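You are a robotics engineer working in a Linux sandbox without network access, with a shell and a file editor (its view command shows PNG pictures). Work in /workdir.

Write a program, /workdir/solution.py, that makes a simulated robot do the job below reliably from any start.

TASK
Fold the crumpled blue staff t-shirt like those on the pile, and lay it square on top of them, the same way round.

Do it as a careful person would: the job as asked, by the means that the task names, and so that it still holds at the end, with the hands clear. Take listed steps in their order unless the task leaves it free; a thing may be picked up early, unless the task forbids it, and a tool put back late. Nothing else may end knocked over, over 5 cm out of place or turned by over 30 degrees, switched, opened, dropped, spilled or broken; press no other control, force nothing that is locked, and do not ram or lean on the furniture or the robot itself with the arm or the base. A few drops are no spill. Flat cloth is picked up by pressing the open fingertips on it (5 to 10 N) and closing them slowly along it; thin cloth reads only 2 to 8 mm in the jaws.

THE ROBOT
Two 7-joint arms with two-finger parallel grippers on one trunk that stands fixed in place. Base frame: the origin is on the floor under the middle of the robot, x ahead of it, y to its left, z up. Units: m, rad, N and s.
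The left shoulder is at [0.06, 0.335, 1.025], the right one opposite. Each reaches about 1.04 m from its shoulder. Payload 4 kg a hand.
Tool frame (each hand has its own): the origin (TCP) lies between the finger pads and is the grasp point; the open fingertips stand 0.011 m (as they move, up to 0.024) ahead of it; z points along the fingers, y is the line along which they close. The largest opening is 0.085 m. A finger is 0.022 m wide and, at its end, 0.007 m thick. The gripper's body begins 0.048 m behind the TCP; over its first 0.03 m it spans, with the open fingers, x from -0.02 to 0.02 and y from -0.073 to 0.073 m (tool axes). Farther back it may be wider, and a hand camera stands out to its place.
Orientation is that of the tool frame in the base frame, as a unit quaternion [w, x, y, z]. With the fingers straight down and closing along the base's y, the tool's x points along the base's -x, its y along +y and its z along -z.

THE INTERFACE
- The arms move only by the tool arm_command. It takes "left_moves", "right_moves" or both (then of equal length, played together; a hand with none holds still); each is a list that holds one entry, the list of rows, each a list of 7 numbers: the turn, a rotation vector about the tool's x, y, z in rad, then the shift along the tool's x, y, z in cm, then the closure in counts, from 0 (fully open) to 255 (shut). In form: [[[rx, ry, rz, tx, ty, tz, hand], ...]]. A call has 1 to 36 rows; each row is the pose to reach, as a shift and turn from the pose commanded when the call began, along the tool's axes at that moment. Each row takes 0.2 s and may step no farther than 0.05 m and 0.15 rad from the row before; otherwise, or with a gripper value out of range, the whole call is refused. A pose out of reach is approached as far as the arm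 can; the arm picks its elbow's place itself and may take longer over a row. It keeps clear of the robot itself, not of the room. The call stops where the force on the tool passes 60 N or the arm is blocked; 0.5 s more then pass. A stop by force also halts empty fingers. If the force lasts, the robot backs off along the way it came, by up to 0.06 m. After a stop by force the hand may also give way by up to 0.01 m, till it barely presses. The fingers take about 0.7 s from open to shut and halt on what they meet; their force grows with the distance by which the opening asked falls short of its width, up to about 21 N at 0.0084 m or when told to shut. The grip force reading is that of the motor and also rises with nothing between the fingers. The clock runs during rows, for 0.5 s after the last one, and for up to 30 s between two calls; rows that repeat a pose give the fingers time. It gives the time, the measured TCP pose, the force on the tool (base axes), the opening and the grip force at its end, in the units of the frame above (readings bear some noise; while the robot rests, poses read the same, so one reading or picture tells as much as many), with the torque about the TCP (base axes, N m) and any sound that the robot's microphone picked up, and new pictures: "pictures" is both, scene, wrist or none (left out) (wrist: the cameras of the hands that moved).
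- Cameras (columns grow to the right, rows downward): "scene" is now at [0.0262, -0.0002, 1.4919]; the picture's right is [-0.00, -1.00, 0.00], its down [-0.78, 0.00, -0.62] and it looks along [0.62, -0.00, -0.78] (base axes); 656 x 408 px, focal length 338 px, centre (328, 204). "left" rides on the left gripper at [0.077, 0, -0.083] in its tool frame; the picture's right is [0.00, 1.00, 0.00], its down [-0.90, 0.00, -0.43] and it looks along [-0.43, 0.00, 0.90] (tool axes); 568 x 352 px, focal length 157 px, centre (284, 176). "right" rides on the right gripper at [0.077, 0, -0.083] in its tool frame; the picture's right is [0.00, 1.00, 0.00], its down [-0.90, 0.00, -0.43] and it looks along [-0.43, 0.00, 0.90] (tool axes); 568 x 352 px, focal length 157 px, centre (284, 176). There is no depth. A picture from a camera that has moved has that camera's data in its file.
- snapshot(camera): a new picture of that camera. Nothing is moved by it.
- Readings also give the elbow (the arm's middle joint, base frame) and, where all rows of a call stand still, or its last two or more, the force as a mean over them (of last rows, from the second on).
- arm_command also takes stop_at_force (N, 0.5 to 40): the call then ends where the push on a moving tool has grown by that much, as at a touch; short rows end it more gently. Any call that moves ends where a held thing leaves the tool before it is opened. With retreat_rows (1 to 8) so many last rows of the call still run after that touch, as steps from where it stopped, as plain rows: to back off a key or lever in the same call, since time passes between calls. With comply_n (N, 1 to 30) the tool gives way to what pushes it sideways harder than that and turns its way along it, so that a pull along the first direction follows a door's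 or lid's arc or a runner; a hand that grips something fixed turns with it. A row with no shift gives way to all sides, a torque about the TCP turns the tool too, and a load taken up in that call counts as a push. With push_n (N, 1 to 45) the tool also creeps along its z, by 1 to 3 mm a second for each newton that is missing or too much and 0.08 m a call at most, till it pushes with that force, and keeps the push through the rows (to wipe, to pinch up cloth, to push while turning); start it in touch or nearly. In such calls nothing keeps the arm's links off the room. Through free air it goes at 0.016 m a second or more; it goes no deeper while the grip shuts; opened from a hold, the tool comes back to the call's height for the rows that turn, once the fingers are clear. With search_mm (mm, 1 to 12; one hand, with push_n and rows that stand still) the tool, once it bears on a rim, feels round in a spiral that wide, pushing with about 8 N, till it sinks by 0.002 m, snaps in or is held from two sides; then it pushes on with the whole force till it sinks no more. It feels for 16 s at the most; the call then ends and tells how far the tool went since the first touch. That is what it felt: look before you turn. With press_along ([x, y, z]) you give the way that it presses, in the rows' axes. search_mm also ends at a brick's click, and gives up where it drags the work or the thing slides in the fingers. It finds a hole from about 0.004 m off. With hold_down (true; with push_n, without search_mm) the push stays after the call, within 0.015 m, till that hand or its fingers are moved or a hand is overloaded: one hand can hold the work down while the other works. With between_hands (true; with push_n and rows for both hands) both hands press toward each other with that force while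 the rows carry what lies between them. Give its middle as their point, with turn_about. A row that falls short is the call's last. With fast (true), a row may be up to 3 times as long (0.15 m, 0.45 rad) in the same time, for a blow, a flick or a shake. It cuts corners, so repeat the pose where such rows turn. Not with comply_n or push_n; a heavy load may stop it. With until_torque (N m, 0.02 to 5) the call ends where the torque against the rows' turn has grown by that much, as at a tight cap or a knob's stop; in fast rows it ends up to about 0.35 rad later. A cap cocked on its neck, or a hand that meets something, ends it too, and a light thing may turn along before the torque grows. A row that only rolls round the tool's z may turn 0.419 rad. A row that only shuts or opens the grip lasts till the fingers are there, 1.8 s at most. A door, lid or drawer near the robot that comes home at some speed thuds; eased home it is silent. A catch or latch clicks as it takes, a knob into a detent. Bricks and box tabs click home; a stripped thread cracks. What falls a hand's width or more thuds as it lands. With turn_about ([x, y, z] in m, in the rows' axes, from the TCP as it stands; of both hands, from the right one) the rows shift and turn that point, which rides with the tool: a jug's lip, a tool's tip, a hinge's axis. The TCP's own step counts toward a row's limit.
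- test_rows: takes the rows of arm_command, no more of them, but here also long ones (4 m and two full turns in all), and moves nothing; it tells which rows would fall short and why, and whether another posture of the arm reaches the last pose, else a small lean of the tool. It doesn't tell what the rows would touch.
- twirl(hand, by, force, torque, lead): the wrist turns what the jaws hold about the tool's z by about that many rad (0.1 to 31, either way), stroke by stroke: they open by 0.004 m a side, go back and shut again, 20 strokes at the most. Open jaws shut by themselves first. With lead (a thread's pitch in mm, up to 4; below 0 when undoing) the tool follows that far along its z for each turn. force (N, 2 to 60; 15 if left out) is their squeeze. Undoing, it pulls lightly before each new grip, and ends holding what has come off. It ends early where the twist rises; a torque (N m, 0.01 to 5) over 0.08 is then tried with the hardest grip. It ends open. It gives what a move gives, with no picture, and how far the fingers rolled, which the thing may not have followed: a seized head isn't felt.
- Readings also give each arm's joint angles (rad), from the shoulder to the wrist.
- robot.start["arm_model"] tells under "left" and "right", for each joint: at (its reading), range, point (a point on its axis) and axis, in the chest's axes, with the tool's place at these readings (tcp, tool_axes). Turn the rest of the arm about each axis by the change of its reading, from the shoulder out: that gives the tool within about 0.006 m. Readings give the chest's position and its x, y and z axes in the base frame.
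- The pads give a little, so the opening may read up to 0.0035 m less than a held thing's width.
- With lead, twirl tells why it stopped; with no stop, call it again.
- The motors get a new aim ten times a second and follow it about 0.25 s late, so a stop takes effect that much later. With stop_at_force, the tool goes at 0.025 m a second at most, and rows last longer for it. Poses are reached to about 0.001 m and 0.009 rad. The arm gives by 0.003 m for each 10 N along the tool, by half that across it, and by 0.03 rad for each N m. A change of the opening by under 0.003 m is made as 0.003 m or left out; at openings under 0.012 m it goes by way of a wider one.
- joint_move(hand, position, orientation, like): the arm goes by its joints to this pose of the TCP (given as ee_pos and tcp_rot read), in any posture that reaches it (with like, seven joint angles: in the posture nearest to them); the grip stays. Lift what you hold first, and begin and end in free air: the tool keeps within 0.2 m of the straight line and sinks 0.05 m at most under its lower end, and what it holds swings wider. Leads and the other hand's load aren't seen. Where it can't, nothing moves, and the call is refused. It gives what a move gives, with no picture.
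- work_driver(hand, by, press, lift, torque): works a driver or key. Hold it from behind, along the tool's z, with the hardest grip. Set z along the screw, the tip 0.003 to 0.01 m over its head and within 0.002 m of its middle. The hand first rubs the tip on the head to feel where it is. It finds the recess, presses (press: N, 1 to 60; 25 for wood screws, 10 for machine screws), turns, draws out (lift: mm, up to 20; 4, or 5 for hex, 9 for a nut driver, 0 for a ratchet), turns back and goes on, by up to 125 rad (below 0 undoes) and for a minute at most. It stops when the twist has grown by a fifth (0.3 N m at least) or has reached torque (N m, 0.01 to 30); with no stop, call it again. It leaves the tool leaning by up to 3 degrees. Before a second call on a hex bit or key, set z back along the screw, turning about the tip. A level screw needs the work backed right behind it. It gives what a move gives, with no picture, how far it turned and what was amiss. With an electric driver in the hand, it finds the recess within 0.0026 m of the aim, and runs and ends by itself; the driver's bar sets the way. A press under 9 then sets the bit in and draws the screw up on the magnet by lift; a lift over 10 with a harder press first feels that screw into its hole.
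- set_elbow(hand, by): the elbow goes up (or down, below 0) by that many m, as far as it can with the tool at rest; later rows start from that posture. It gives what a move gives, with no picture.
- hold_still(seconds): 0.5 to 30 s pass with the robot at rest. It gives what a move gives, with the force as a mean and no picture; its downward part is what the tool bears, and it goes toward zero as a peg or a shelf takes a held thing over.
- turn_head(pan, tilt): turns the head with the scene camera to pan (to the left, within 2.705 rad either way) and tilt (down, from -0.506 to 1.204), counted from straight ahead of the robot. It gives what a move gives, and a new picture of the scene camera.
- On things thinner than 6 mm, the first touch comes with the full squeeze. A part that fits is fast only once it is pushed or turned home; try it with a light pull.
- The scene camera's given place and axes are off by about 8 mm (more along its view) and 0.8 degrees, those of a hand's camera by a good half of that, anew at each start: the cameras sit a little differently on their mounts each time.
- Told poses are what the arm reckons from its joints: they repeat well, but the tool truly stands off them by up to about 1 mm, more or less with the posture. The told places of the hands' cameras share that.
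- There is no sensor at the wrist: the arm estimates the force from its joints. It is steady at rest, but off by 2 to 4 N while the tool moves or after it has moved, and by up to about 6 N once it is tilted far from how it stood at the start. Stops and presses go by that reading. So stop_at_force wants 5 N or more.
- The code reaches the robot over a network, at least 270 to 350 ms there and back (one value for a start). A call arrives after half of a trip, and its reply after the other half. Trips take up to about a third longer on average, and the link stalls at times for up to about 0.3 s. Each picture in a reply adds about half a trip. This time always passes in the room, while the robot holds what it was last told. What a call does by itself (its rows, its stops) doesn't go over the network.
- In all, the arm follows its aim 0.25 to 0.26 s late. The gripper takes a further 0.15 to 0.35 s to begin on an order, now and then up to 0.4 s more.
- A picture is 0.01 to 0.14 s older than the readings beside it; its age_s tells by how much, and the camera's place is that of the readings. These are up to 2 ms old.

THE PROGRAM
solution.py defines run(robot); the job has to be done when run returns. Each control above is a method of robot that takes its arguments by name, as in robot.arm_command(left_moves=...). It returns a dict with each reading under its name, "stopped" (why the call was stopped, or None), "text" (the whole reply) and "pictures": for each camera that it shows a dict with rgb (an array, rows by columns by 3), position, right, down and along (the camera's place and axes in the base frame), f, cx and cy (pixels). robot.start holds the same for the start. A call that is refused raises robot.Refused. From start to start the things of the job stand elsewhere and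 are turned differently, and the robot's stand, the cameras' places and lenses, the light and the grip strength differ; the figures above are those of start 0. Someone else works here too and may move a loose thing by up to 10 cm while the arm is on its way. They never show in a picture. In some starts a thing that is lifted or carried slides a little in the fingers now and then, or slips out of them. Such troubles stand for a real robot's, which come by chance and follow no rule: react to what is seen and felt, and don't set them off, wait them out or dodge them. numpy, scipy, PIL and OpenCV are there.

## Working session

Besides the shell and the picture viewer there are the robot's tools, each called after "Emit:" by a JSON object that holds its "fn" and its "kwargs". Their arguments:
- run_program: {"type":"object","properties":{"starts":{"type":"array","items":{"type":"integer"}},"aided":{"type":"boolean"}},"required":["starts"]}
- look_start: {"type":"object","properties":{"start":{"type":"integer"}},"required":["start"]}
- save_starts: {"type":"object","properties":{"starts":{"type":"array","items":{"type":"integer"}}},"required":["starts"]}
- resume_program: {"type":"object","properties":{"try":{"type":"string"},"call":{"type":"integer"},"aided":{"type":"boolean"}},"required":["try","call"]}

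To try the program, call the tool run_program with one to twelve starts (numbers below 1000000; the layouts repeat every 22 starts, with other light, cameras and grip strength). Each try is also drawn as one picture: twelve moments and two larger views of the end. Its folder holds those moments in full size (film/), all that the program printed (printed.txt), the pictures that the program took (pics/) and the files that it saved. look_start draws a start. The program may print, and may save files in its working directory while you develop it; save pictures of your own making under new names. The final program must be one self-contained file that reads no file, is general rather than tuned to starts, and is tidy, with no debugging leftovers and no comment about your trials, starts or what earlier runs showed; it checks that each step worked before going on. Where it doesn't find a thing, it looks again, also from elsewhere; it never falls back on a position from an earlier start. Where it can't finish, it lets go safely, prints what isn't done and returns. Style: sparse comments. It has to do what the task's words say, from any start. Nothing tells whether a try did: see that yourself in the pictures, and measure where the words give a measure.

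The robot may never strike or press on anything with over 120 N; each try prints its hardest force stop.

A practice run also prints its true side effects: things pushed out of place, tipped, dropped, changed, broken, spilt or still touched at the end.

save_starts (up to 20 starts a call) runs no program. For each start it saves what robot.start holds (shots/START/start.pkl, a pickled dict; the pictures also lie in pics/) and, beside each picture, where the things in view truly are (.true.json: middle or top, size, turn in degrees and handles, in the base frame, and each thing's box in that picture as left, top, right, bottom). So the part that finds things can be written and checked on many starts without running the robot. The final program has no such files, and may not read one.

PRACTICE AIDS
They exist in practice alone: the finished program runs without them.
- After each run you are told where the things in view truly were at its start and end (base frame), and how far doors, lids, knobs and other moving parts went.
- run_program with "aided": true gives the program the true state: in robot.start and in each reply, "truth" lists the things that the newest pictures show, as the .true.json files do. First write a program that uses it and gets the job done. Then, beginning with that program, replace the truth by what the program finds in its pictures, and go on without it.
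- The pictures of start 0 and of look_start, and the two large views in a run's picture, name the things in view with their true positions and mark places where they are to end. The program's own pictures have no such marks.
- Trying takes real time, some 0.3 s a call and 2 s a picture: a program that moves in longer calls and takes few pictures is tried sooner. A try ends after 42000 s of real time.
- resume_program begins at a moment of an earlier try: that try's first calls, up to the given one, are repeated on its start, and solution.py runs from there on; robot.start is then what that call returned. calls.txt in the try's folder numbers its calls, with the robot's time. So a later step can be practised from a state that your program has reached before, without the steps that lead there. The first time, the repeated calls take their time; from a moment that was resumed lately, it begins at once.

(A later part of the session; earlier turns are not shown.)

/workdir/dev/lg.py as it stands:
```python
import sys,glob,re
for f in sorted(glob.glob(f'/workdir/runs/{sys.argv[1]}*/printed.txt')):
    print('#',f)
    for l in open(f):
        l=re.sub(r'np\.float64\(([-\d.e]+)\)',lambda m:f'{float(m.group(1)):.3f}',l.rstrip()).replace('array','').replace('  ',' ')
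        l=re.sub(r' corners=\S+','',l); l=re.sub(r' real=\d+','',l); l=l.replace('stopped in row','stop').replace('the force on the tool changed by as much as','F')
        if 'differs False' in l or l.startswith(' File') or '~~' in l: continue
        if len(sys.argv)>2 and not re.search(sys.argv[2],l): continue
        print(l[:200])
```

Emit:
{"fn": "run_program", "kwargs": {"starts": [28,30,35,24,27,22], "aided": true}}

```text
start 28: the program ran to its end; ended at 396 s after 103 calls; force stops 0; side effects: none; picture: runs/037_start28/film.png
truly, at the start (base frame, m): blue staff t-shirt middle [0.671, 0.152, 0.761], its own corners (two of the hem, then the upper outer ends) [[0.572, 0.064, 0.742], [0.571, 0.031, 0.742], [0.567, 0.271, 0.742], [0.667, 0.381, 0.747]], the middle of its top edge [0.787, 0.298, 0.745], 27% lying open; folded blue t-shirt middle [0.71, -0.404, 0.769], turned -89.0 degrees; folded blue t-shirt middle [0.716, -0.412, 0.749], turned -91.0 degrees
truly, at the end (base frame, m): blue staff t-shirt middle [0.7, -0.404, 0.791], its own corners (two of the hem, then the upper outer ends) [[0.844, -0.345, 0.781], [0.823, -0.448, 0.781], [0.739, -0.372, 0.78], [0.757, -0.435, 0.791]], the middle of its top edge [0.888, -0.405, 0.781], 31% lying open; folded blue t-shirt middle [0.712, -0.401, 0.769], turned -88.0 degrees; folded blue t-shirt middle [0.717, -0.404, 0.749], turned -90.0 degrees
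-0. -0.] g=41.9 | r [ 0.422 -0.678  1.056] e=6/12 F=[1. 0. 0.] g=41.9
      corners=[[0.869,-0.305,0.785],[0.858,-0.038,0.799],[0.537,-0.051,0.8],[0.527,-0.334,0.79]] top_z=0.81 own_corners=[[0.839,-0.134,0.781],[0.815,-0.237,0.781],[0.733,-0.158,0.78],[0.749,-0.222,0.791]] lies_open=0.31 neck=[0.88,-0.195,0.781]
[mark] t=357.2 real=3603  | r [ 0.602 -0.185  1.087] e=3/3 F=[ 2.  0. -1.] g=85.1
  == mark (array([ 0.662, -0.182]), np.float64(1.2)) 
[check_smooth] t=359.0 real=3604  | r [ 0.651 -0.108  1.085] e=0/3 F=[ 1. -2. -2.] g=85.1
[check_smooth] t=361.5 real=3605  | r [ 0.716 -0.202  1.086] e=1/1 F=[ 0. -1. -1.] g=85.1
[check_smooth] t=363.6 real=3607  | r [ 0.596 -0.241  1.085] e=2/3 F=[ 2. -1.  0.] g=85.1
  == check_smooth 0.026000000000000023 
  == inspect None ((array([ 0.043, -0.002]), np.float64(-1.0)), (array([ 0.705, -0.183]), np.float64(0.2)))
[slide_pile] t=368.2 real=3610  | r [0.705 0.007 0.861] e=2/10 F=[ 1. -1.  1.] g=85.1
  == differs False 
[slide_pile] t=370.0 real=3611  | r [0.705 0.006 0.767] e=2/10 F=[ 1. -1. -0.] g=85.1
[slide_pile] t=371.4 real=3612  | r [0.704 0.006 0.745] e=5/11 F=[-1. -3.  7.] g=85.1
[slide_pile] t=375.1 real=3645  | r [ 0.707 -0.256  0.738] e=5/10 F=[1. 3. 6.] g=86.0
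[look] t=380.1 real=3662  | l [0.48  0.621 1.05 ] e=1/5 F=[1. 0. 0.] g=41.9 | r [ 0.417 -0.684  1.044] e=7/5 F=[-0. -0. -1.] g=85.1
      corners=[[0.879,-0.514,0.785],[0.861,-0.248,0.799],[0.54,-0.27,0.8],[0.538,-0.554,0.79]] top_z=0.811 own_corners=[[0.844,-0.345,0.781],[0.823,-0.448,0.781],[0.739,-0.372,0.78],[0.757,-0.435,0.791]] lies_open=0.31 neck=[0.888,-0.405,0.781]
[mark] t=384.7 real=3665  | r [ 0.606 -0.408  1.086] e=2/3 F=[-1. -1. -0.] g=85.1
  == mark (array([ 0.669, -0.398]), np.float64(3.1)) 
  == inspect None ((array([ 0.043, -0.002]), np.float64(-1.0)), (array([ 0.713, -0.398]), np.float64(2.2)))
[look] t=388.3 real=3668  | l [0.48  0.621 1.05 ] e=1/5 F=[ 0. -0.  0.] g=41.9 | r [ 0.42  -0.68   1.049] e=1/7 F=[-1. -2.  0.] g=85.1
      corners=[[0.879,-0.514,0.785],[0.861,-0.248,0.799],[0.54,-0.27,0.8],[0.538,-0.554,0.79]] top_z=0.811 own_corners=[[0.844,-0.345,0.781],[0.823,-0.448,0.781],[0.739,-0.372,0.78],[0.757,-0.435,0.791]] lies_open=0.31 neck=[0.888,-0.405,0.781]
[closeups] t=393.1 real=3670  | r [ 0.419 -0.68   1.049] e=1/7 F=[ 1. -1. -1.] g=85.1 | l [0.714 0.006 0.952] e=4/1 F=[-1.  2.  1.] g=85.1
[closeups] t=396.1 real=3672  | l [ 0.712 -0.001  0.8  ] e=3/5 F=[-1.  5.  1.] g=85.1
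Done: the shirt lies folded on the pile.

start 30: the program ran to its end; ended at 477 s after 118 calls; force stops 0; side effects: none; picture: runs/037_start30/film.png
truly, at the start (base frame, m): blue staff t-shirt middle [0.645, -0.013, 0.761], its own corners (two of the hem, then the upper outer ends) [[0.56, -0.115, 0.742], [0.564, -0.148, 0.742], [0.524, 0.089, 0.742], [0.606, 0.212, 0.747]], the middle of its top edge [0.737, 0.15, 0.745], 27% lying open
truly, at the end (base frame, m): blue staff t-shirt middle [0.689, -0.551, 0.791], its own corners (two of the hem, then the upper outer ends) [[0.834, -0.478, 0.781], [0.824, -0.556, 0.788], [0.733, -0.493, 0.78], [0.751, -0.58, 0.788]], the middle of its top edge [0.877, -0.549, 0.781], 30% lying open; folded blue t-shirt middle [0.712, -0.55, 0.769], turned -86.0 degrees; folded blue t-shirt middle [0.716, -0.552, 0.749], turned -89.0 degrees
.319,0.796]] top_z=0.821 own_corners=[[0.834,-0.128,0.781],[0.819,-0.205,0.788],[0.732,-0.137,0.78],[0.745,-0.225,0.788]] lies_open=0.3 neck=[0.872,-0.201,0.781]
[mark] t=438.6 real=4206  | r [ 0.604 -0.183  1.084] e=2/4 F=[-0. -1.  1.] g=85.2
  == mark (array([ 0.661, -0.185]), np.float64(-1.7)) 
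[check_smooth] t=440.2 real=4207  | r [ 0.654 -0.109  1.084] e=2/3 F=[-1.  0. -0.] g=85.2
[check_smooth] t=442.8 real=4209  | r [ 0.719 -0.204  1.084] e=2/7 F=[1. 0. 2.] g=85.2
[check_smooth] t=444.8 real=4210  | r [ 0.598 -0.244  1.084] e=2/7 F=[-1.  1.  1.] g=85.2
  == check_smooth 0.03400000000000003 
  == inspect None ((array([0.046, 0.002]), np.float64(1.1)), (array([ 0.707, -0.184]), np.float64(-0.6)))
[slide_pile] t=448.8 real=4212  | r [0.709 0.007 0.859] e=3/4 F=[ 1. -0.  1.] g=85.2
  == differs False 
[slide_pile] t=450.8 real=4213  | r [0.707 0.004 0.766] e=1/6 F=[1. 0. 0.] g=85.2
[slide_pile] t=452.2 real=4214  | r [0.707 0.004 0.746] e=6/2 F=[-1.  0.  7.] g=85.6
[slide_pile] t=457.3 real=4256  | r [ 0.702 -0.405  0.738] e=3/6 F=[0. 4. 6.] g=86.0
[look] t=461.7 real=4273  | l [0.479 0.62  1.051] e=1/4 F=[-1. -1. -1.] g=42.0 | r [ 0.418 -0.682  1.046] e=5/5 F=[-1. -0.  1.] g=85.2
      corners=[[0.871,-0.68,0.795],[0.851,-0.395,0.796],[0.526,-0.426,0.789],[0.532,-0.686,0.796]] top_z=0.821 own_corners=[[0.834,-0.478,0.781],[0.824,-0.556,0.788],[0.733,-0.493,0.78],[0.751,-0.58,0.788]] lies_open=0.3 neck=[0.877,-0.549,0.781]
      pile [0.712, -0.55, 0.769] -86.0
      pile [0.716, -0.552, 0.749] -89.0
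[mark] t=466.4 real=4275  | r [ 0.602 -0.554  1.086] e=1/2 F=[-1.  1.  1.] g=85.2
  == mark (array([ 0.666, -0.544]), np.float64(1.5)) 
  == inspect None ((array([0.046, 0.002]), np.float64(1.1)), (array([ 0.711, -0.542]), np.float64(2.5)))
[look] t=469.5 real=4277  | l [0.479 0.62  1.051] e=1/4 F=[-2. -2. -1.] g=42.0 | r [ 0.42  -0.679  1.05 ] e=1/5 F=[ 0.  1. -0.] g=85.2
      corners=[[0.871,-0.68,0.795],[0.851,-0.395,0.796],[0.526,-0.426,0.789],[0.532,-0.686,0.796]] top_z=0.821 own_corners=[[0.834,-0.478,0.781],[0.824,-0.556,0.788],[0.733,-0.493,0.78],[0.751,-0.58,0.788]] lies_open=0.3 neck=[0.877,-0.549,0.781]
      pile [0.712, -0.55, 0.769] -86.0
      pile [0.716, -0.552, 0.749] -89.0
[closeups] t=474.9 real=4280  | r [ 0.419 -0.681  1.05 ] e=1/5 F=[ 0.  0. -2.] g=85.2 | l [ 0.71  -0.141  0.95 ] e=1/5 F=[-0. -2. -1.] g=83.6
[closeups] t=477.0 real=4281  | l [ 0.712 -0.141  0.801] e=1/6 F=[-4. -3.  1.] g=83.6
Done: the shirt lies folded on the pile.

start 35: the program ran to its end; ended at 409 s after 100 calls; force stops 0; side effects: none; picture: runs/037_start35/film.png
truly, at the start (base frame, m): blue staff t-shirt middle [0.626, 0.014, 0.761], its own corners (two of the hem, then the upper outer ends) [[0.54, -0.087, 0.742], [0.544, -0.12, 0.742], [0.506, 0.117, 0.742], [0.589, 0.24, 0.747]], the middle of its top edge [0.72, 0.175, 0.745], 27% lying open
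truly, at the end (base frame, m): blue staff t-shirt middle [0.691, -0.54, 0.79], its own corners (two of the hem, then the upper outer ends) [[0.838, -0.482, 0.781], [0.812, -0.543, 0.786], [0.737, -0.514, 0.78], [0.739, -0.574, 0.796]], the middle of its top edge [0.878, -0.55, 0.781], 30% lying open; folded blue t-shirt middle [0.718, -0.549, 0.769], turned -86.0 degrees; folded blue t-shirt middle [0.722, -0.55, 0.749], turned -89.0 degrees
534,-0.333,0.815]] top_z=0.819 own_corners=[[0.834,-0.127,0.781],[0.811,-0.188,0.786],[0.735,-0.162,0.78],[0.739,-0.223,0.796]] lies_open=0.3 neck=[0.877,-0.193,0.781]
[mark] t=370.4 real=3799  | r [ 0.598 -0.184  1.085] e=3/3 F=[ 2. -1. -0.] g=85.1
  == mark (array([ 0.666, -0.188]), np.float64(2.6)) 
[check_smooth] t=372.1 real=3800  | r [ 0.65  -0.107  1.084] e=1/6 F=[0. 1. 1.] g=85.1
[check_smooth] t=375.0 real=3802  | r [ 0.715 -0.201  1.084] e=2/6 F=[ 1.  0. -1.] g=85.1
[check_smooth] t=377.1 real=3803  | r [ 0.595 -0.242  1.084] e=1/6 F=[1. 3. 0.] g=85.1
  == check_smooth 0.020000000000000018 
  == inspect None ((array([0.039, 0.003]), np.float64(-2.3)), (array([ 0.705, -0.184]), np.float64(0.3)))
[slide_pile] t=381.9 real=3806  | r [0.699 0.006 0.859] e=3/6 F=[ 3.  2. -1.] g=85.1
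  == differs False 
[slide_pile] t=383.9 real=3807  | r [0.703 0.005 0.767] e=2/9 F=[1. 1. 0.] g=85.1
[slide_pile] t=385.6 real=3807  | r [0.702 0.006 0.745] e=6/11 F=[-0.  1.  8.] g=85.5
[slide_pile] t=390.7 real=3852  | r [ 0.707 -0.403  0.738] e=6/8 F=[-0.  9.  7.] g=85.5
[look] t=394.7 real=3877  | l [0.479 0.62  1.048] e=2/4 F=[ 1. -0.  1.] g=41.6 | r [ 0.421 -0.687  1.047] e=8/8 F=[-1.  3. -0.] g=85.1
      corners=[[0.868,-0.673,0.799],[0.854,-0.397,0.787],[0.533,-0.395,0.781],[0.53,-0.676,0.816]] top_z=0.819 own_corners=[[0.838,-0.482,0.781],[0.812,-0.543,0.786],[0.737,-0.514,0.78],[0.739,-0.574,0.796]] lies_open=0.3 neck=[0.878,-0.55,0.781]
      pile [0.718, -0.549, 0.769] -86.0
      pile [0.722, -0.55, 0.749] -89.0
[mark] t=398.6 real=3880  | r [ 0.604 -0.551  1.084] e=2/5 F=[ 1.  0. -0.] g=85.1
  == mark (array([ 0.668, -0.536]), np.float64(0.3)) 
  == inspect None ((array([0.039, 0.003]), np.float64(-2.3)), (array([ 0.707, -0.533]), np.float64(-2.0)))
[look] t=401.0 real=3881  | l [0.479 0.62  1.048] e=2/4 F=[ 1. -0. -0.] g=41.6 | r [ 0.42  -0.681  1.051] e=2/9 F=[1. 2. 1.] g=85.1
      corners=[[0.868,-0.673,0.799],[0.854,-0.397,0.787],[0.533,-0.395,0.781],[0.53,-0.676,0.816]] top_z=0.819 own_corners=[[0.838,-0.482,0.781],[0.812,-0.543,0.786],[0.737,-0.514,0.78],[0.739,-0.574,0.796]] lies_open=0.3 neck=[0.878,-0.55,0.781]
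      pile [0.718, -0.549, 0.769] -86.0
      pile [0.722, -0.55, 0.749] -89.0
[closeups] t=406.5 real=3884  | r [ 0.42 -0.68  1.05] e=0/8 F=[1. 1. 1.] g=85.1 | l [ 0.707 -0.133  0.95 ] e=1/7 F=[-1. -1. -1.] g=83.5
[closeups] t=408.8 real=3885  | l [ 0.706 -0.133  0.799] e=2/0 F=[-2. -2.  0.] g=83.5
Done: the shirt lies folded on the pile.

start 24: the program ran to its end; ended at 623 s after 153 calls; force stops 0; side effects: none; picture: runs/037_start24/film.png
truly, at the start (base frame, m): blue staff t-shirt middle [0.677, 0.043, 0.761], its own corners (two of the hem, then the upper outer ends) [[0.586, -0.053, 0.742], [0.588, -0.086, 0.742], [0.563, 0.153, 0.742], [0.653, 0.271, 0.747]], the middle of its top edge [0.78, 0.199, 0.745], 27% lying open; folded blue t-shirt middle [0.71, -0.504, 0.769], turned -89.0 degrees; folded blue t-shirt middle [0.716, -0.512, 0.749], turned -91.0 degrees
truly, at the end (base frame, m): blue staff t-shirt middle [0.691, -0.502, 0.792], its own corners (two of the hem, then the upper outer ends) [[0.819, -0.418, 0.781], [0.834, -0.52, 0.787], [0.735, -0.453, 0.78], [0.738, -0.516, 0.789]], the middle of its top edge [0.871, -0.494, 0.781], 29% lying open; folded blue t-shirt middle [0.72, -0.498, 0.769], turned -87.0 degrees; folded blue t-shirt middle [0.724, -0.5, 0.749], turned -89.0 degrees
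smooth] t=588.6 real=5304  | r [ 0.716 -0.199  1.083] e=3/7 F=[-1. -1.  1.] g=85.0
[check_smooth] t=590.8 real=5306  | r [ 0.597 -0.242  1.084] e=1/7 F=[ 2. -0.  1.] g=85.0
  == check_smooth 0.038000000000000034 
  == inspect None ((array([0.048, 0.005]), np.float64(-2.8)), (array([ 0.706, -0.183]), np.float64(0.3)))
[slide_pile] t=594.9 real=5309  | r [0.704 0.007 0.859] e=1/6 F=[-1. -1. -1.] g=85.0
  == differs False 
[slide_pile] t=596.8 real=5310  | r [0.704 0.008 0.766] e=2/6 F=[ 1. -0.  1.] g=85.0
[slide_pile] t=598.3 real=5311  | r [0.705 0.008 0.746] e=7/10 F=[-1. -2. 11.] g=85.4
[slide_pile] t=603.1 real=5362  | r [ 0.707 -0.352  0.737] e=7/15 F=[-1.  7.  8.] g=87.7
[look] t=604.5 real=5381 stopped in row 3 (right hand): the held thing left the tool; the commanded pose is now the | l [0.479 0.62  1.051] e=0/4 F=[-3.  1.  2.] g=42.1 | r [ 0.702 -0.34   0.782] e=0/13 F=[-0.  0.  0.] g=85.0
      corners=[[0.875,-0.617,0.79],[0.819,-0.338,0.787],[0.52,-0.38,0.802],[0.544,-0.643,0.792]] top_z=0.822 own_corners=[[0.819,-0.418,0.781],[0.834,-0.52,0.787],[0.735,-0.453,0.78],[0.738,-0.516,0.789]] lies_open=0.29 neck=[0.871,-0.494,0.781]
      pile [0.72, -0.498, 0.769] -87.0
      pile [0.724, -0.5, 0.749] -89.0
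[look] t=609.2 real=5397  | l [0.48 0.62 1.05] e=0/4 F=[-4.  2.  2.] g=42.1 | r [ 0.421 -0.68   1.05 ] e=1/3 F=[-1. -0.  2.] g=85.0
      corners=[[0.875,-0.617,0.79],[0.819,-0.338,0.787],[0.52,-0.38,0.802],[0.544,-0.643,0.792]] top_z=0.822 own_corners=[[0.819,-0.418,0.781],[0.834,-0.52,0.787],[0.735,-0.453,0.78],[0.738,-0.516,0.789]] lies_open=0.29 neck=[0.871,-0.494,0.781]
[mark] t=613.9 real=5400  | r [ 0.604 -0.505  1.084] e=1/4 F=[-1. -0.  1.] g=85.0
  == mark (array([ 0.67 , -0.494]), np.float64(6.4)) 
  == inspect None ((array([0.048, 0.005]), np.float64(-2.8)), (array([ 0.718, -0.485]), np.float64(3.6)))
[look] t=616.4 real=5402  | l [0.48 0.62 1.05] e=0/4 F=[-3.  1.  2.] g=42.1 | r [ 0.419 -0.68   1.05 ] e=1/7 F=[-1. -0.  2.] g=85.0
      corners=[[0.875,-0.617,0.79],[0.819,-0.338,0.787],[0.52,-0.38,0.802],[0.544,-0.643,0.792]] top_z=0.822 own_corners=[[0.819,-0.418,0.781],[0.834,-0.52,0.787],[0.735,-0.453,0.78],[0.738,-0.516,0.789]] lies_open=0.29 neck=[0.871,-0.494,0.781]
[closeups] t=620.9 real=5405  | r [ 0.419 -0.68   1.051] e=1/8 F=[-2. -1.  2.] g=85.0 | l [ 0.717 -0.085  0.951] e=1/6 F=[-4. -0.  1.] g=83.1
[closeups] t=623.1 real=5407  | l [ 0.718 -0.085  0.8  ] e=1/3 F=[-5.  0.  2.] g=83.1
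Done: the shirt lies folded on the pile.

start 27: the program ran to its end; ended at 485 s after 125 calls; force stops 0; side effects: none; picture: runs/037_start27/film.png
truly, at the start (base frame, m): blue staff t-shirt middle [0.674, 0.063, 0.761], its own corners (two of the hem, then the upper outer ends) [[0.603, -0.049, 0.742], [0.611, -0.081, 0.742], [0.541, 0.149, 0.742], [0.606, 0.282, 0.747]], the middle of its top edge [0.745, 0.236, 0.745], 27% lying open; folded blue t-shirt middle [0.71, -0.504, 0.769], turned -89.0 degrees; folded blue t-shirt middle [0.716, -0.512, 0.749], turned -91.0 degrees
truly, at the end (base frame, m): blue staff t-shirt middle [0.695, -0.501, 0.79], its own corners (two of the hem, then the upper outer ends) [[0.839, -0.424, 0.781], [0.792, -0.499, 0.781], [0.727, -0.473, 0.786], [0.766, -0.529, 0.795]], the middle of its top edge [0.892, -0.502, 0.783], 31% lying open; folded blue t-shirt middle [0.718, -0.499, 0.769], turned -87.0 degrees; folded blue t-shirt middle [0.722, -0.502, 0.749], turned -89.0 degrees
. -1. -0.] g=41.7 | r [ 0.422 -0.681  1.048] e=3/9 F=[ 1.  0. -0.] g=41.1
      corners=[[0.866,-0.319,0.778],[0.857,-0.035,0.78],[0.531,-0.052,0.802],[0.517,-0.337,0.793]] top_z=0.814 own_corners=[[0.833,-0.119,0.781],[0.783,-0.192,0.781],[0.719,-0.163,0.786],[0.756,-0.221,0.794]] lies_open=0.31 neck=[0.882,-0.198,0.783]
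[mark] t=449.2 real=4187  | r [ 0.6   -0.182  1.087] e=3/6 F=[ 2. -0. -0.] g=85.2
  == mark (array([ 0.663, -0.183]), np.float64(-2.7)) 
[check_smooth] t=450.8 real=4188  | r [ 0.651 -0.108  1.083] e=2/5 F=[-1. -0. -1.] g=85.2
[check_smooth] t=453.4 real=4189  | r [ 0.717 -0.202  1.084] e=2/8 F=[ 1. -2.  0.] g=85.2
[check_smooth] t=455.3 real=4190  | r [ 0.597 -0.243  1.083] e=1/8 F=[1. 1. 0.] g=85.2
  == check_smooth 0.030000000000000027 
  == inspect None ((array([0.043, 0.003]), np.float64(2.6)), (array([ 0.706, -0.182]), np.float64(-0.0)))
[slide_pile] t=459.3 real=4192  | r [0.706 0.009 0.86 ] e=2/11 F=[-0.  0. -1.] g=85.2
  == differs False 
[slide_pile] t=461.1 real=4193  | r [0.705 0.008 0.765] e=0/9 F=[0. 0. 1.] g=85.2
[slide_pile] t=462.5 real=4194  | r [0.706 0.008 0.745] e=6/9 F=[-2. -1.  8.] g=85.7
[slide_pile] t=467.2 real=4230  | r [ 0.708 -0.354  0.737] e=7/16 F=[-0.  6.  7.] g=87.2
[look] t=471.2 real=4245  | l [0.48 0.62 1.05] e=0/5 F=[ 0.  1. -0.] g=41.7 | r [ 0.419 -0.683  1.05 ] e=3/12 F=[1. 0. 0.] g=85.2
      corners=[[0.88,-0.623,0.778],[0.86,-0.339,0.78],[0.535,-0.369,0.802],[0.533,-0.655,0.792]] top_z=0.815 own_corners=[[0.839,-0.424,0.781],[0.792,-0.499,0.781],[0.727,-0.473,0.786],[0.766,-0.529,0.795]] lies_open=0.31 neck=[0.892,-0.502,0.783]
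[mark] t=475.0 real=4247  | r [ 0.605 -0.505  1.084] e=1/0 F=[ 0. -1. -2.] g=85.2
  == mark (array([ 0.672, -0.494]), np.float64(-0.3)) 
  == inspect None ((array([0.043, 0.003]), np.float64(2.6)), (array([ 0.716, -0.491]), np.float64(2.3)))
[look] t=477.5 real=4249  | l [0.48 0.62 1.05] e=0/4 F=[ 0.  1. -0.] g=41.7 | r [ 0.42  -0.68   1.049] e=1/3 F=[ 1. -0.  1.] g=85.2
      corners=[[0.88,-0.623,0.778],[0.86,-0.339,0.78],[0.535,-0.369,0.802],[0.533,-0.655,0.792]] top_z=0.815 own_corners=[[0.839,-0.424,0.781],[0.792,-0.499,0.781],[0.727,-0.473,0.786],[0.766,-0.529,0.795]] lies_open=0.31 neck=[0.892,-0.502,0.783]
[closeups] t=482.8 real=4251  | r [ 0.421 -0.68   1.05 ] e=1/4 F=[ 1. -2. -0.] g=85.2 | l [ 0.718 -0.089  0.947] e=4/11 F=[3. 1. 0.] g=85.2
[closeups] t=484.8 real=4252  | l [ 0.715 -0.091  0.802] e=2/8 F=[4. 1. 3.] g=85.2
Done: the shirt lies folded on the pile.

start 22: the program ran to its end; ended at 347 s after 88 calls; force stops 0; side effects: none; picture: runs/037_start22/film.png
truly, at the start (base frame, m): blue staff t-shirt middle [0.627, 0.056, 0.761], its own corners (two of the hem, then the upper outer ends) [[0.542, -0.045, 0.742], [0.545, -0.078, 0.742], [0.507, 0.159, 0.742], [0.59, 0.282, 0.747]], the middle of its top edge [0.721, 0.218, 0.745], 27% lying open
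truly, at the end (base frame, m): blue staff t-shirt middle [0.678, -0.509, 0.793], its own corners (two of the hem, then the upper outer ends) [[0.789, -0.445, 0.781], [0.761, -0.625, 0.799], [0.718, -0.473, 0.78], [0.749, -0.515, 0.788]], the middle of its top edge [0.876, -0.49, 0.781], 31% lying open; folded blue t-shirt middle [0.719, -0.499, 0.769], turned -87.0 degrees; folded blue t-shirt middle [0.723, -0.502, 0.749], turned -89.0 degrees
ck_smooth] t=310.7 real=3428  | r [ 0.716 -0.203  1.084] e=1/7 F=[ 1. -2.  1.] g=85.1
[check_smooth] t=313.4 real=3430  | r [ 0.597 -0.242  1.084] e=1/6 F=[ 1. -0.  0.] g=85.1
  == check_smooth 0.03400000000000003 
  == inspect None ((array([0.043, 0.011]), np.float64(-1.1)), (array([ 0.705, -0.183]), np.float64(0.2)))
[slide_pile] t=318.1 real=3432  | r [0.702 0.007 0.86 ] e=2/3 F=[ 1. -1. -0.] g=85.1
  == differs False 
[slide_pile] t=320.0 real=3434  | r [0.703 0.007 0.768] e=3/7 F=[ 1. -1.  1.] g=85.1
[slide_pile] t=321.5 real=3435  | r [0.703 0.006 0.745] e=5/9 F=[-1. -1. 10.] g=85.6
[slide_pile] t=326.2 real=3481  | r [ 0.708 -0.354  0.736] e=7/16 F=[1. 5. 7.] g=86.7
[look] t=327.8 real=3500 stopped in row 3 (right hand): the held thing left the tool; the commanded pose is now the | l [0.48 0.62 1.05] e=0/5 F=[-1.  0. -0.] g=41.9 | r [ 0.701 -0.338  0.798] e=0/8 F=[ 1. -1.  0.] g=85.1
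      corners=[[0.889,-0.587,0.79],[0.827,-0.339,0.785],[0.521,-0.373,0.8],[0.524,-0.647,0.783]] top_z=0.823 own_corners=[[0.789,-0.445,0.781],[0.761,-0.625,0.799],[0.718,-0.473,0.78],[0.749,-0.515,0.788]] lies_open=0.31 neck=[0.876,-0.49,0.781]
      pile [0.719, -0.499, 0.769] -87.0
      pile [0.723, -0.502, 0.749] -89.0
[look] t=332.2 real=3506  | l [0.48  0.621 1.05 ] e=1/4 F=[-1.  2.  0.] g=41.9 | r [ 0.42  -0.679  1.05 ] e=1/1 F=[ 0.  0. -0.] g=85.1
      corners=[[0.889,-0.587,0.79],[0.827,-0.339,0.785],[0.521,-0.373,0.8],[0.524,-0.647,0.783]] top_z=0.823 own_corners=[[0.789,-0.445,0.781],[0.761,-0.625,0.799],[0.718,-0.473,0.78],[0.749,-0.515,0.788]] lies_open=0.31 neck=[0.876,-0.49,0.781]
[mark] t=336.8 real=3509  | r [ 0.604 -0.504  1.084] e=1/3 F=[2. 0. 0.] g=85.1
  == mark (array([ 0.674, -0.503]), np.float64(3.1)) 
  == inspect None ((array([0.043, 0.011]), np.float64(-1.1)), (array([ 0.716, -0.49 ]), np.float64(2.0)))
[look] t=339.4 real=3510  | l [0.48  0.621 1.05 ] e=1/5 F=[-2.  1. -0.] g=41.9 | r [ 0.419 -0.679  1.05 ] e=2/6 F=[ 1. -0.  0.] g=85.1
      corners=[[0.889,-0.587,0.79],[0.827,-0.339,0.785],[0.521,-0.373,0.8],[0.524,-0.647,0.783]] top_z=0.823 own_corners=[[0.789,-0.445,0.781],[0.761,-0.625,0.799],[0.718,-0.473,0.78],[0.749,-0.515,0.788]] lies_open=0.31 neck=[0.876,-0.49,0.781]
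[closeups] t=344.7 real=3514  | r [ 0.42  -0.679  1.05 ] e=1/4 F=[ 2. -0.  1.] g=85.1 | l [ 0.717 -0.088  0.95 ] e=2/4 F=[ 0.  0. -0.] g=82.9
[closeups] t=346.8 real=3515  | l [ 0.718 -0.088  0.8  ] e=3/0 F=[-1. -1.  1.] g=82.9
Done: the shirt lies folded on the pile.
```

```bash
cd /workdir/src; F=1.0 python3 t_rel.py 037_start22 037_start24 037_start35 >/dev/null; cp ../pics/t.png ../pics/a.png; F=1.0 python3 t_rel.py 037_start27 037_start28 037_start30 > /dev/null; python3 - <<'E'
from PIL import Image
a,b=Image.open('/workdir/pics/a.png'),Image.open('/workdir/pics/t.png')
W=Image.new('RGB',(a.width+b.width,max(a.height,b.height))); W.paste(a,(0,0)); W.paste(b,(a.width,0)); W.save('/workdir/pics/t.png')
E
cd ..; for s in 22 24 35 27 28 30; do echo == $s $(python3 dev/lg.py 037_start$s "^\[stretch" | wc -l); python3 dev/lg.py 037_start$s "Attempt|SAID|TEXT|check_smooth [0-9]|measure_fold|== spread|left the|slipp|stopped|differs True" | grep -v "^#" | cut -c1-150; done
```

```text
== 22 4
 == spread (([0.732, 0.425]), 88.300)
 == measure_fold (([0.666, 0.148]), 89.400) 0.14200000000000002
 == check_smooth 0.006000000000000005
 == measure_fold (([0.661, 0.219]), 2.500) 0.155
 == check_smooth 0.020000000000000018
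 == check_smooth 0.03200000000000003
[grab] t=280.1 stop 3 (left hand): the held thing left the tool; the commanded pose is now the | l [ 0.546 -0.086 0.794] e=0/7 F=[-1. 2. 2.] g=44.0 | 
 == check_smooth 0.03400000000000003
[look] t=327.8 stop 3 (right hand): the held thing left the tool; the commanded pose is now the | l [0.48 0.62 1.05] e=0/5 F=[-1. 0. -0.] g=41.9 | r [
== 24 12
 == spread (([0.73 , 0.421]), 92.100)
 == measure_fold (([0.661, 0.141]), 90.200) 0.137
 == check_smooth 0.01200000000000001
 == measure_fold (([0.658, 0.223]), -0.300) 0.14300000000000002
 == check_smooth 0.014000000000000012
 == check_smooth 0.038000000000000034
 == check_smooth 0.038000000000000034
[look] t=604.5 stop 3 (right hand): the held thing left the tool; the commanded pose is now the | l [0.479 0.62 1.051] e=0/4 F=[-3. 1. 2.] g=42.1 | r 
== 35 6
 == spread (([0.733, 0.313]), 89.400)
 == measure_fold (([0.68 , 0.142]), 91.800) 0.131
 == check_smooth 0.006000000000000005
 == measure_fold (([0.651, 0.229]), 1.000) 0.135
 == check_smooth 0.010000000000000009
 == check_smooth 0.020000000000000018
 == check_smooth 0.020000000000000018
== 27 8
 == spread (([0.777, 0.414]), 88.000)
 == measure_fold (([0.681, 0.136]), 86.600) 0.133
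 == check_smooth 0.014000000000000012
 == measure_fold (([0.647, 0.223]), 1.700) 0.138
 == check_smooth 0.02200000000000002
 == check_smooth 0.030000000000000027
 == check_smooth 0.030000000000000027
== 28 6
 == spread (([0.737, 0.498]), 90.500)
 == measure_fold (([0.682, 0.133]), 87.700) 0.13
 == check_smooth 0.010000000000000009
 == measure_fold (([0.634, 0.232]), 2.400) 0.137
 == check_smooth 0.018000000000000016
 == check_smooth 0.026000000000000023
 == check_smooth 0.026000000000000023
== 30 8
 == spread (([0.773, 0.335]), 84.200)
 == measure_fold (([0.675, 0.135]), 90.200) 0.134
 == check_smooth 0.014000000000000012
 == measure_fold (([0.646, 0.232]), 0.900) 0.133
 == check_smooth 0.014000000000000012
 == check_smooth 0.026000000000000023
 == check_smooth 0.03400000000000003
```

View /workdir/pics/t.png

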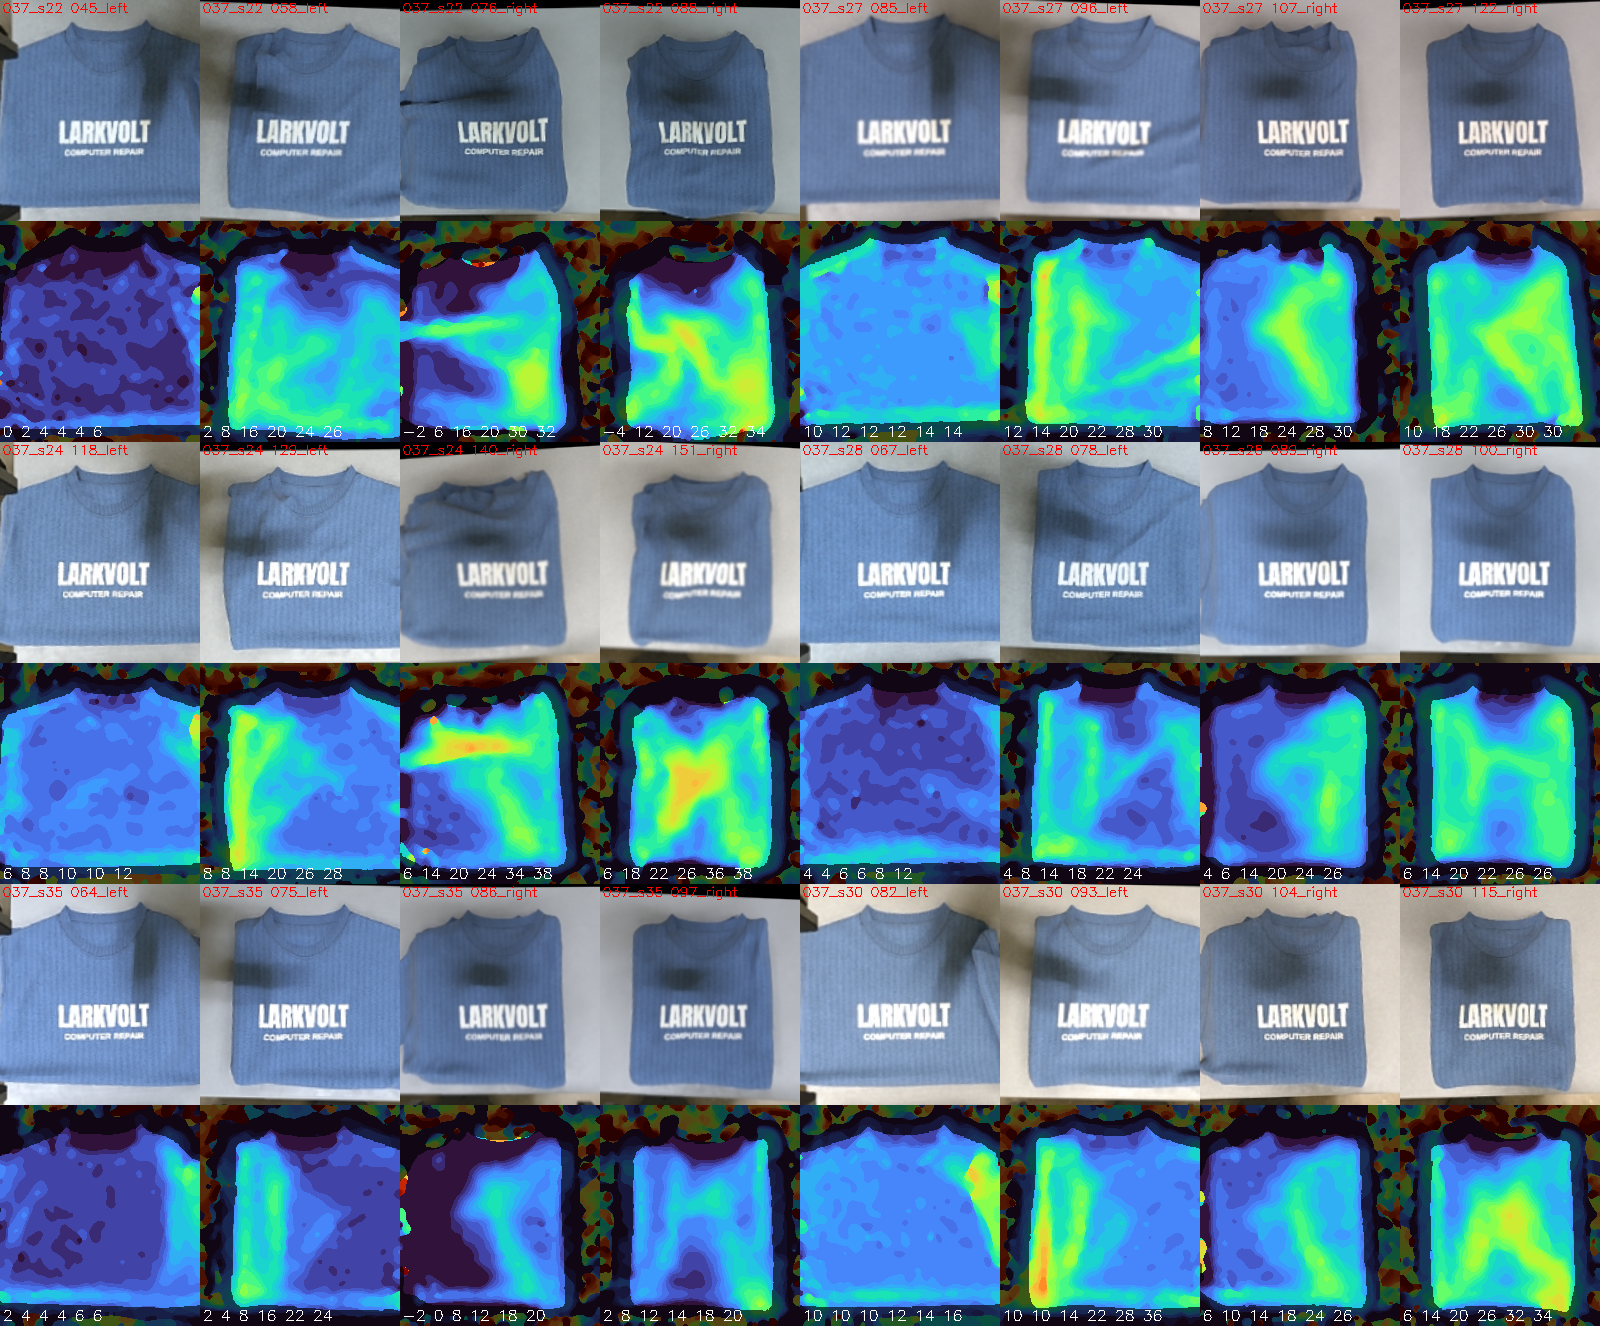

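```bash
cd /workdir; for s in 22 24; do echo == $s; python3 dev/lg.py 037_start$s "^\[lift|grab.*g=[0-9]\.[0-9]|top_z|== mark|== spread" | tail -24 | cut -c1-200; ls runs/037_start$s/pics/*.png | xargs -n1 basename | tail -42 | tr '\n' ' '; done
```

```text
== 22
   top_z=0.765 own_corners=[[0.481,-0.236,0.743],[0.942,-0.249,0.754],[0.878,0.32,0.752],[0.46,0.301,0.645]] lies_open=0.89 neck=[0.739,0.415,0.742]
 == spread (([0.732, 0.425]), 88.300)
[grab] t=119.8 | l [0.921 0.068 0.754] e=0/6 F=[-3. 2. 8.] g=3.5 | r [0.512 0.081 0.75 ] e=0/5 F=[2. 0. 7.] g=3.2
[lift] t=123.6 | l [0.888 0.483 1.116] e=10/20 F=[-3. 1. -1.] g=3.2 | r [0.466 0.483 1.12 ] e=6/10 F=[ 0. 1. -1.] g=3.2
   top_z=0.776 own_corners=[[0.47,0.293,0.706],[0.871,0.267,0.741],[0.872,0.276,0.764],[0.47,0.261,0.703]] lies_open=0.48 neck=[0.688,0.363,0.742]
   top_z=0.776 own_corners=[[0.47,0.293,0.706],[0.871,0.267,0.741],[0.872,0.276,0.764],[0.47,0.261,0.703]] lies_open=0.48 neck=[0.688,0.363,0.742]
 == mark (([0.666, 0.148]), 89.400)
[grab] t=179.1 | r [0.535 0.04 0.752] e=0/7 F=[ 2. 1. 10.] g=8.3 | l [0.538 0.273 0.752] e=0/7 F=[-3. 2. 10.] g=8.3
[lift] t=184.2 | l [ 0.781 -0.141 1.286] e=6/4 F=[-6. 0. -1.] g=4.5 | r [ 0.543 -0.143 1.283] e=8/9 F=[ 4. 0. -1.] g=8.0
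   top_z=0.793 own_corners=[[0.794,0.257,0.742],[0.739,0.089,0.75],[0.747,-0.13,0.792],[0.732,0.18,0.744]] lies_open=0.45 neck=[0.872,0.2,0.742]
 == mark (([0.661, 0.219]), 2.500)
[grab] t=229.3 | l [0.546 0.081 0.757] e=0/14 F=[-0. -1. 10.] g=7.7 | r [0.766 0.094 0.756] e=0/9 F=[-3. -2. 12.] g=4.8
[grab] t=244.4 | r [0.759 0.095 0.756] e=0/13 F=[-1. -1. 11.] g=8.3
[lift] t=248.4 | l [0.544 0.155 1.254] e=6/5 F=[ 2. 0. -1.] g=6.4 | r [0.767 0.153 1.249] e=11/12 F=[-5. 0. -1.] g=8.0
   top_z=0.818 own_corners=[[0.781,-0.051,0.76],[0.744,-0.334,0.789],[0.709,-0.167,0.78],[0.743,0.091,0.741]] lies_open=0.38 neck=[0.864,-0.227,0.781]
 == mark (([ 0.665, -0.229]), -0.600)
[grab] t=287.2 | l [ 0.548 -0.088 0.795] e=0/8 F=[-3. 3. 10.] g=4.5 | r [ 0.766 -0.081 0.792] e=0/7 F=[ 1. 1. 10.] g=8.8
[lift] t=290.2 | l [ 0.545 -0.279 1.017] e=7/5 F=[-1. -0. -1.] g=4.0 | r [ 0.772 -0.282 1.016] e=9/14 F=[-0. 2. 0.] g=4.8
   top_z=0.823 own_corners=[[0.781,-0.141,0.781],[0.745,-0.32,0.799],[0.709,-0.167,0.78],[0.737,-0.21,0.788]] lies_open=0.31 neck=[0.866,-0.19,0.781]
 == mark (([ 0.662, -0.195]), 1.300)
   top_z=0.823 own_corners=[[0.789,-0.445,0.781],[0.761,-0.625,0.799],[0.718,-0.473,0.78],[0.749,-0.515,0.788]] lies_open=0.31 neck=[0.876,-0.49,0.781]
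   top_z=0.823 own_corners=[[0.789,-0.445,0.781],[0.761,-0.625,0.799],[0.718,-0.473,0.78],[0.749,-0.515,0.788]] lies_open=0.31 neck=[0.876,-0.49,0.781]
 == mark (([ 0.674, -0.503]), 3.100)
   top_z=0.823 own_corners=[[0.789,-0.445,0.781],[0.761,-0.625,0.799],[0.718,-0.473,0.78],[0.749,-0.515,0.788]] lies_open=0.31 neck=[0.876,-0.49,0.781]
019_scene.png 020_scene.png 024_scene.png 025_scene.png 029_scene.png 030_scene.png 034_scene.png 035_scene.png 038_scene.png 039_scene.png 044_scene.png 045_left.png 046_left.png 047_left.png 048_left.png 050_scene.png 054_scene.png 057_scene.png 058_left.png 059_left.png 060_left.png 061_left.png 063_scene.png 072_scene.png 075_scene.png 076_right.png 077_right.png 078_right.png 079_right.png 080_scene.png 084_scene.png 087_scene.png 088_right.png 089_right.png 090_right.png 091_right.png 092_scene.png 096_scene.png 097_scene.png 098_right.png 099_scene.png 101_left.png == 24
   top_z=0.769 own_corners=[[0.511,-0.252,0.742],[0.913,-0.254,0.748],[0.737,0.26,0.753],[0.473,0.274,0.653]] lies_open=0.8 neck=[0.738,0.405,0.742]
   top_z=0.768 own_corners=[[0.532,-0.263,0.742],[0.959,-0.235,0.753],[0.769,0.22,0.755],[0.474,0.267,0.655]] lies_open=0.85 neck=[0.74,0.402,0.742]
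 == spread (([0.73 , 0.421]), 92.100)
[grab] t=414.3 | l [0.943 0.077 0.753] e=0/12 F=[1. 0. 9.] g=3.5 | r [0.526 0.064 0.751] e=0/5 F=[-0. 1. 10.] g=5.5
[lift] t=418.2 | l [0.892 0.482 1.121] e=5/15 F=[-0. -1. -0.] g=3.1 | r [0.464 0.485 1.116] e=9/11 F=[ 2. 1. -1.] g=3.1
   top_z=0.773 own_corners=[[0.469,0.31,0.727],[0.894,0.278,0.742],[0.955,0.218,0.741],[0.465,0.257,0.723]] lies_open=0.48 neck=[0.692,0.352,0.742]
   top_z=0.773 own_corners=[[0.469,0.31,0.727],[0.894,0.278,0.742],[0.955,0.218,0.741],[0.465,0.257,0.723]] lies_open=0.48 neck=[0.692,0.352,0.742]
 == mark (([0.661, 0.141]), 90.200)
[grab] t=476.2 | r [0.533 0.036 0.753] e=0/10 F=[ 1. 0. 10.] g=8.2 | l [0.533 0.276 0.751] e=0/6 F=[-2. 0. 10.] g=8.2
[lift] t=481.6 | l [ 0.787 -0.142 1.285] e=7/7 F=[-5. -2. 1.] g=6.6 | r [ 0.542 -0.14  1.282] e=7/8 F=[3. 0. 0.] g=7.0
   top_z=0.795 own_corners=[[0.831,0.292,0.742],[0.813,-0.024,0.742],[0.721,-0.133,0.795],[0.734,0.209,0.745]] lies_open=0.44 neck=[0.865,0.191,0.742]
 == mark (([0.658, 0.223]), -0.300)
[grab] t=521.6 | l [0.548 0.092 0.756] e=0/13 F=[ 2. 1. 10.] g=8.6 | r [0.782 0.095 0.756] e=0/10 F=[-1. -1. 10.] g=6.2
[lift] t=525.7 | l [0.547 0.154 1.253] e=5/4 F=[ 5. -1. 0.] g=7.0 | r [0.791 0.152 1.249] e=10/16 F=[-6. 1. -1.] g=5.9
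   top_z=0.822 own_corners=[[0.835,-0.04,0.765],[0.823,-0.24,0.796],[0.729,-0.152,0.78],[0.743,0.073,0.746]] lies_open=0.36 neck=[0.853,-0.236,0.79]
 == mark (([ 0.669, -0.23 ]), -3.300)
[grab] t=564.4 | l [ 0.57 -0.082 0.794] e=0/11 F=[-1. 0. 10.] g=7.4 | r [ 0.801 -0.096 0.794] e=0/11 F=[-1. -2. 11.] g=7.0
[lift] t=568.0 | l [ 0.55 -0.277 1.017] e=8/4 F=[-0. -2. 3.] g=3.9 | r [ 0.79 -0.277 1.016] e=9/4 F=[-0. 0. -1.] g=6.2
   top_z=0.822 own_corners=[[0.812,-0.12,0.781],[0.821,-0.222,0.787],[0.725,-0.15,0.78],[0.725,-0.213,0.789]] lies_open=0.29 neck=[0.858,-0.197,0.781]
 == mark (([ 0.658, -0.19 ]), 3.100)
   top_z=0.822 own_corners=[[0.819,-0.418,0.781],[0.834,-0.52,0.787],[0.735,-0.453,0.78],[0.738,-0.516,0.789]] lies_open=0.29 neck=[0.871,-0.494,0.781]
   top_z=0.822 own_corners=[[0.819,-0.418,0.781],[0.834,-0.52,0.787],[0.735,-0.453,0.78],[0.738,-0.516,0.789]] lies_open=0.29 neck=[0.871,-0.494,0.781]
 == mark (([ 0.67 , -0.494]), 6.400)
   top_z=0.822 own_corners=[[0.819,-0.418,0.781],[0.834,-0.52,0.787],[0.735,-0.453,0.78],[0.738,-0.516,0.789]] lies_open=0.29 neck=[0.871,-0.494,0.781]
095_scene.png 098_scene.png 099_scene.png 102_scene.png 104_scene.png 105_scene.png 108_scene.png 109_scene.png 112_scene.png 113_scene.png 117_scene.png 118_left.png 119_left.png 120_left.png 121_left.png 122_scene.png 125_scene.png 128_scene.png 129_left.png 130_left.png 131_left.png 132_left.png 133_scene.png 136_scene.png 139_scene.png 140_right.png 141_right.png 142_right.png 143_right.png 144_scene.png 147_scene.png 150_scene.png 151_right.png 152_right.png 153_right.png 154_right.png 155_scene.png 159_scene.png 160_scene.png 161_right.png 162_scene.png 164_left.png 
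```

```bash
cd /workdir; python3 - <<'E'
from PIL import Image, ImageDraw
def im(r,n,box=None,size=(400,330)):
    i=Image.open(f'runs/037_start{r}/pics/{n}.png').convert('RGB')
    if box: i=i.crop(box)
    i=i.resize(size,Image.BICUBIC); ImageDraw.Draw(i).text((3,3),f'{r} {n}',fill=(255,255,0)); return i
W=Image.new('RGB',(1600,1320))
L=[im(22,'038_scene',(140,90,440,290)),im(22,'054_scene',(250,0,600,290)),im(22,'058_left',(130,20,440,280)),im(22,'072_scene',(100,0,450,290)),
im(22,'076_right',(130,20,440,280)),im(22,'098_right',(160,20,410,240)),im(22,'101_left',(140,60,430,270)),im(22,'099_scene',(400,120,620,270)),
im(24,'112_scene',(140,90,440,290)),im(24,'125_scene',(250,0,600,290)),im(24,'129_left',(130,20,440,280)),im(24,'136_scene',(100,0,450,290)),
im(24,'140_right',(130,20,440,280)),im(24,'161_right',(160,20,410,240)),im(24,'164_left',(140,60,430,270)),im(24,'162_scene',(400,120,620,270))]
for k,i in enumerate(L): W.paste(i,(400*(k%4),330*(k//4)))
W.save('pics/u.png')
E
```

```text
(no output)
```

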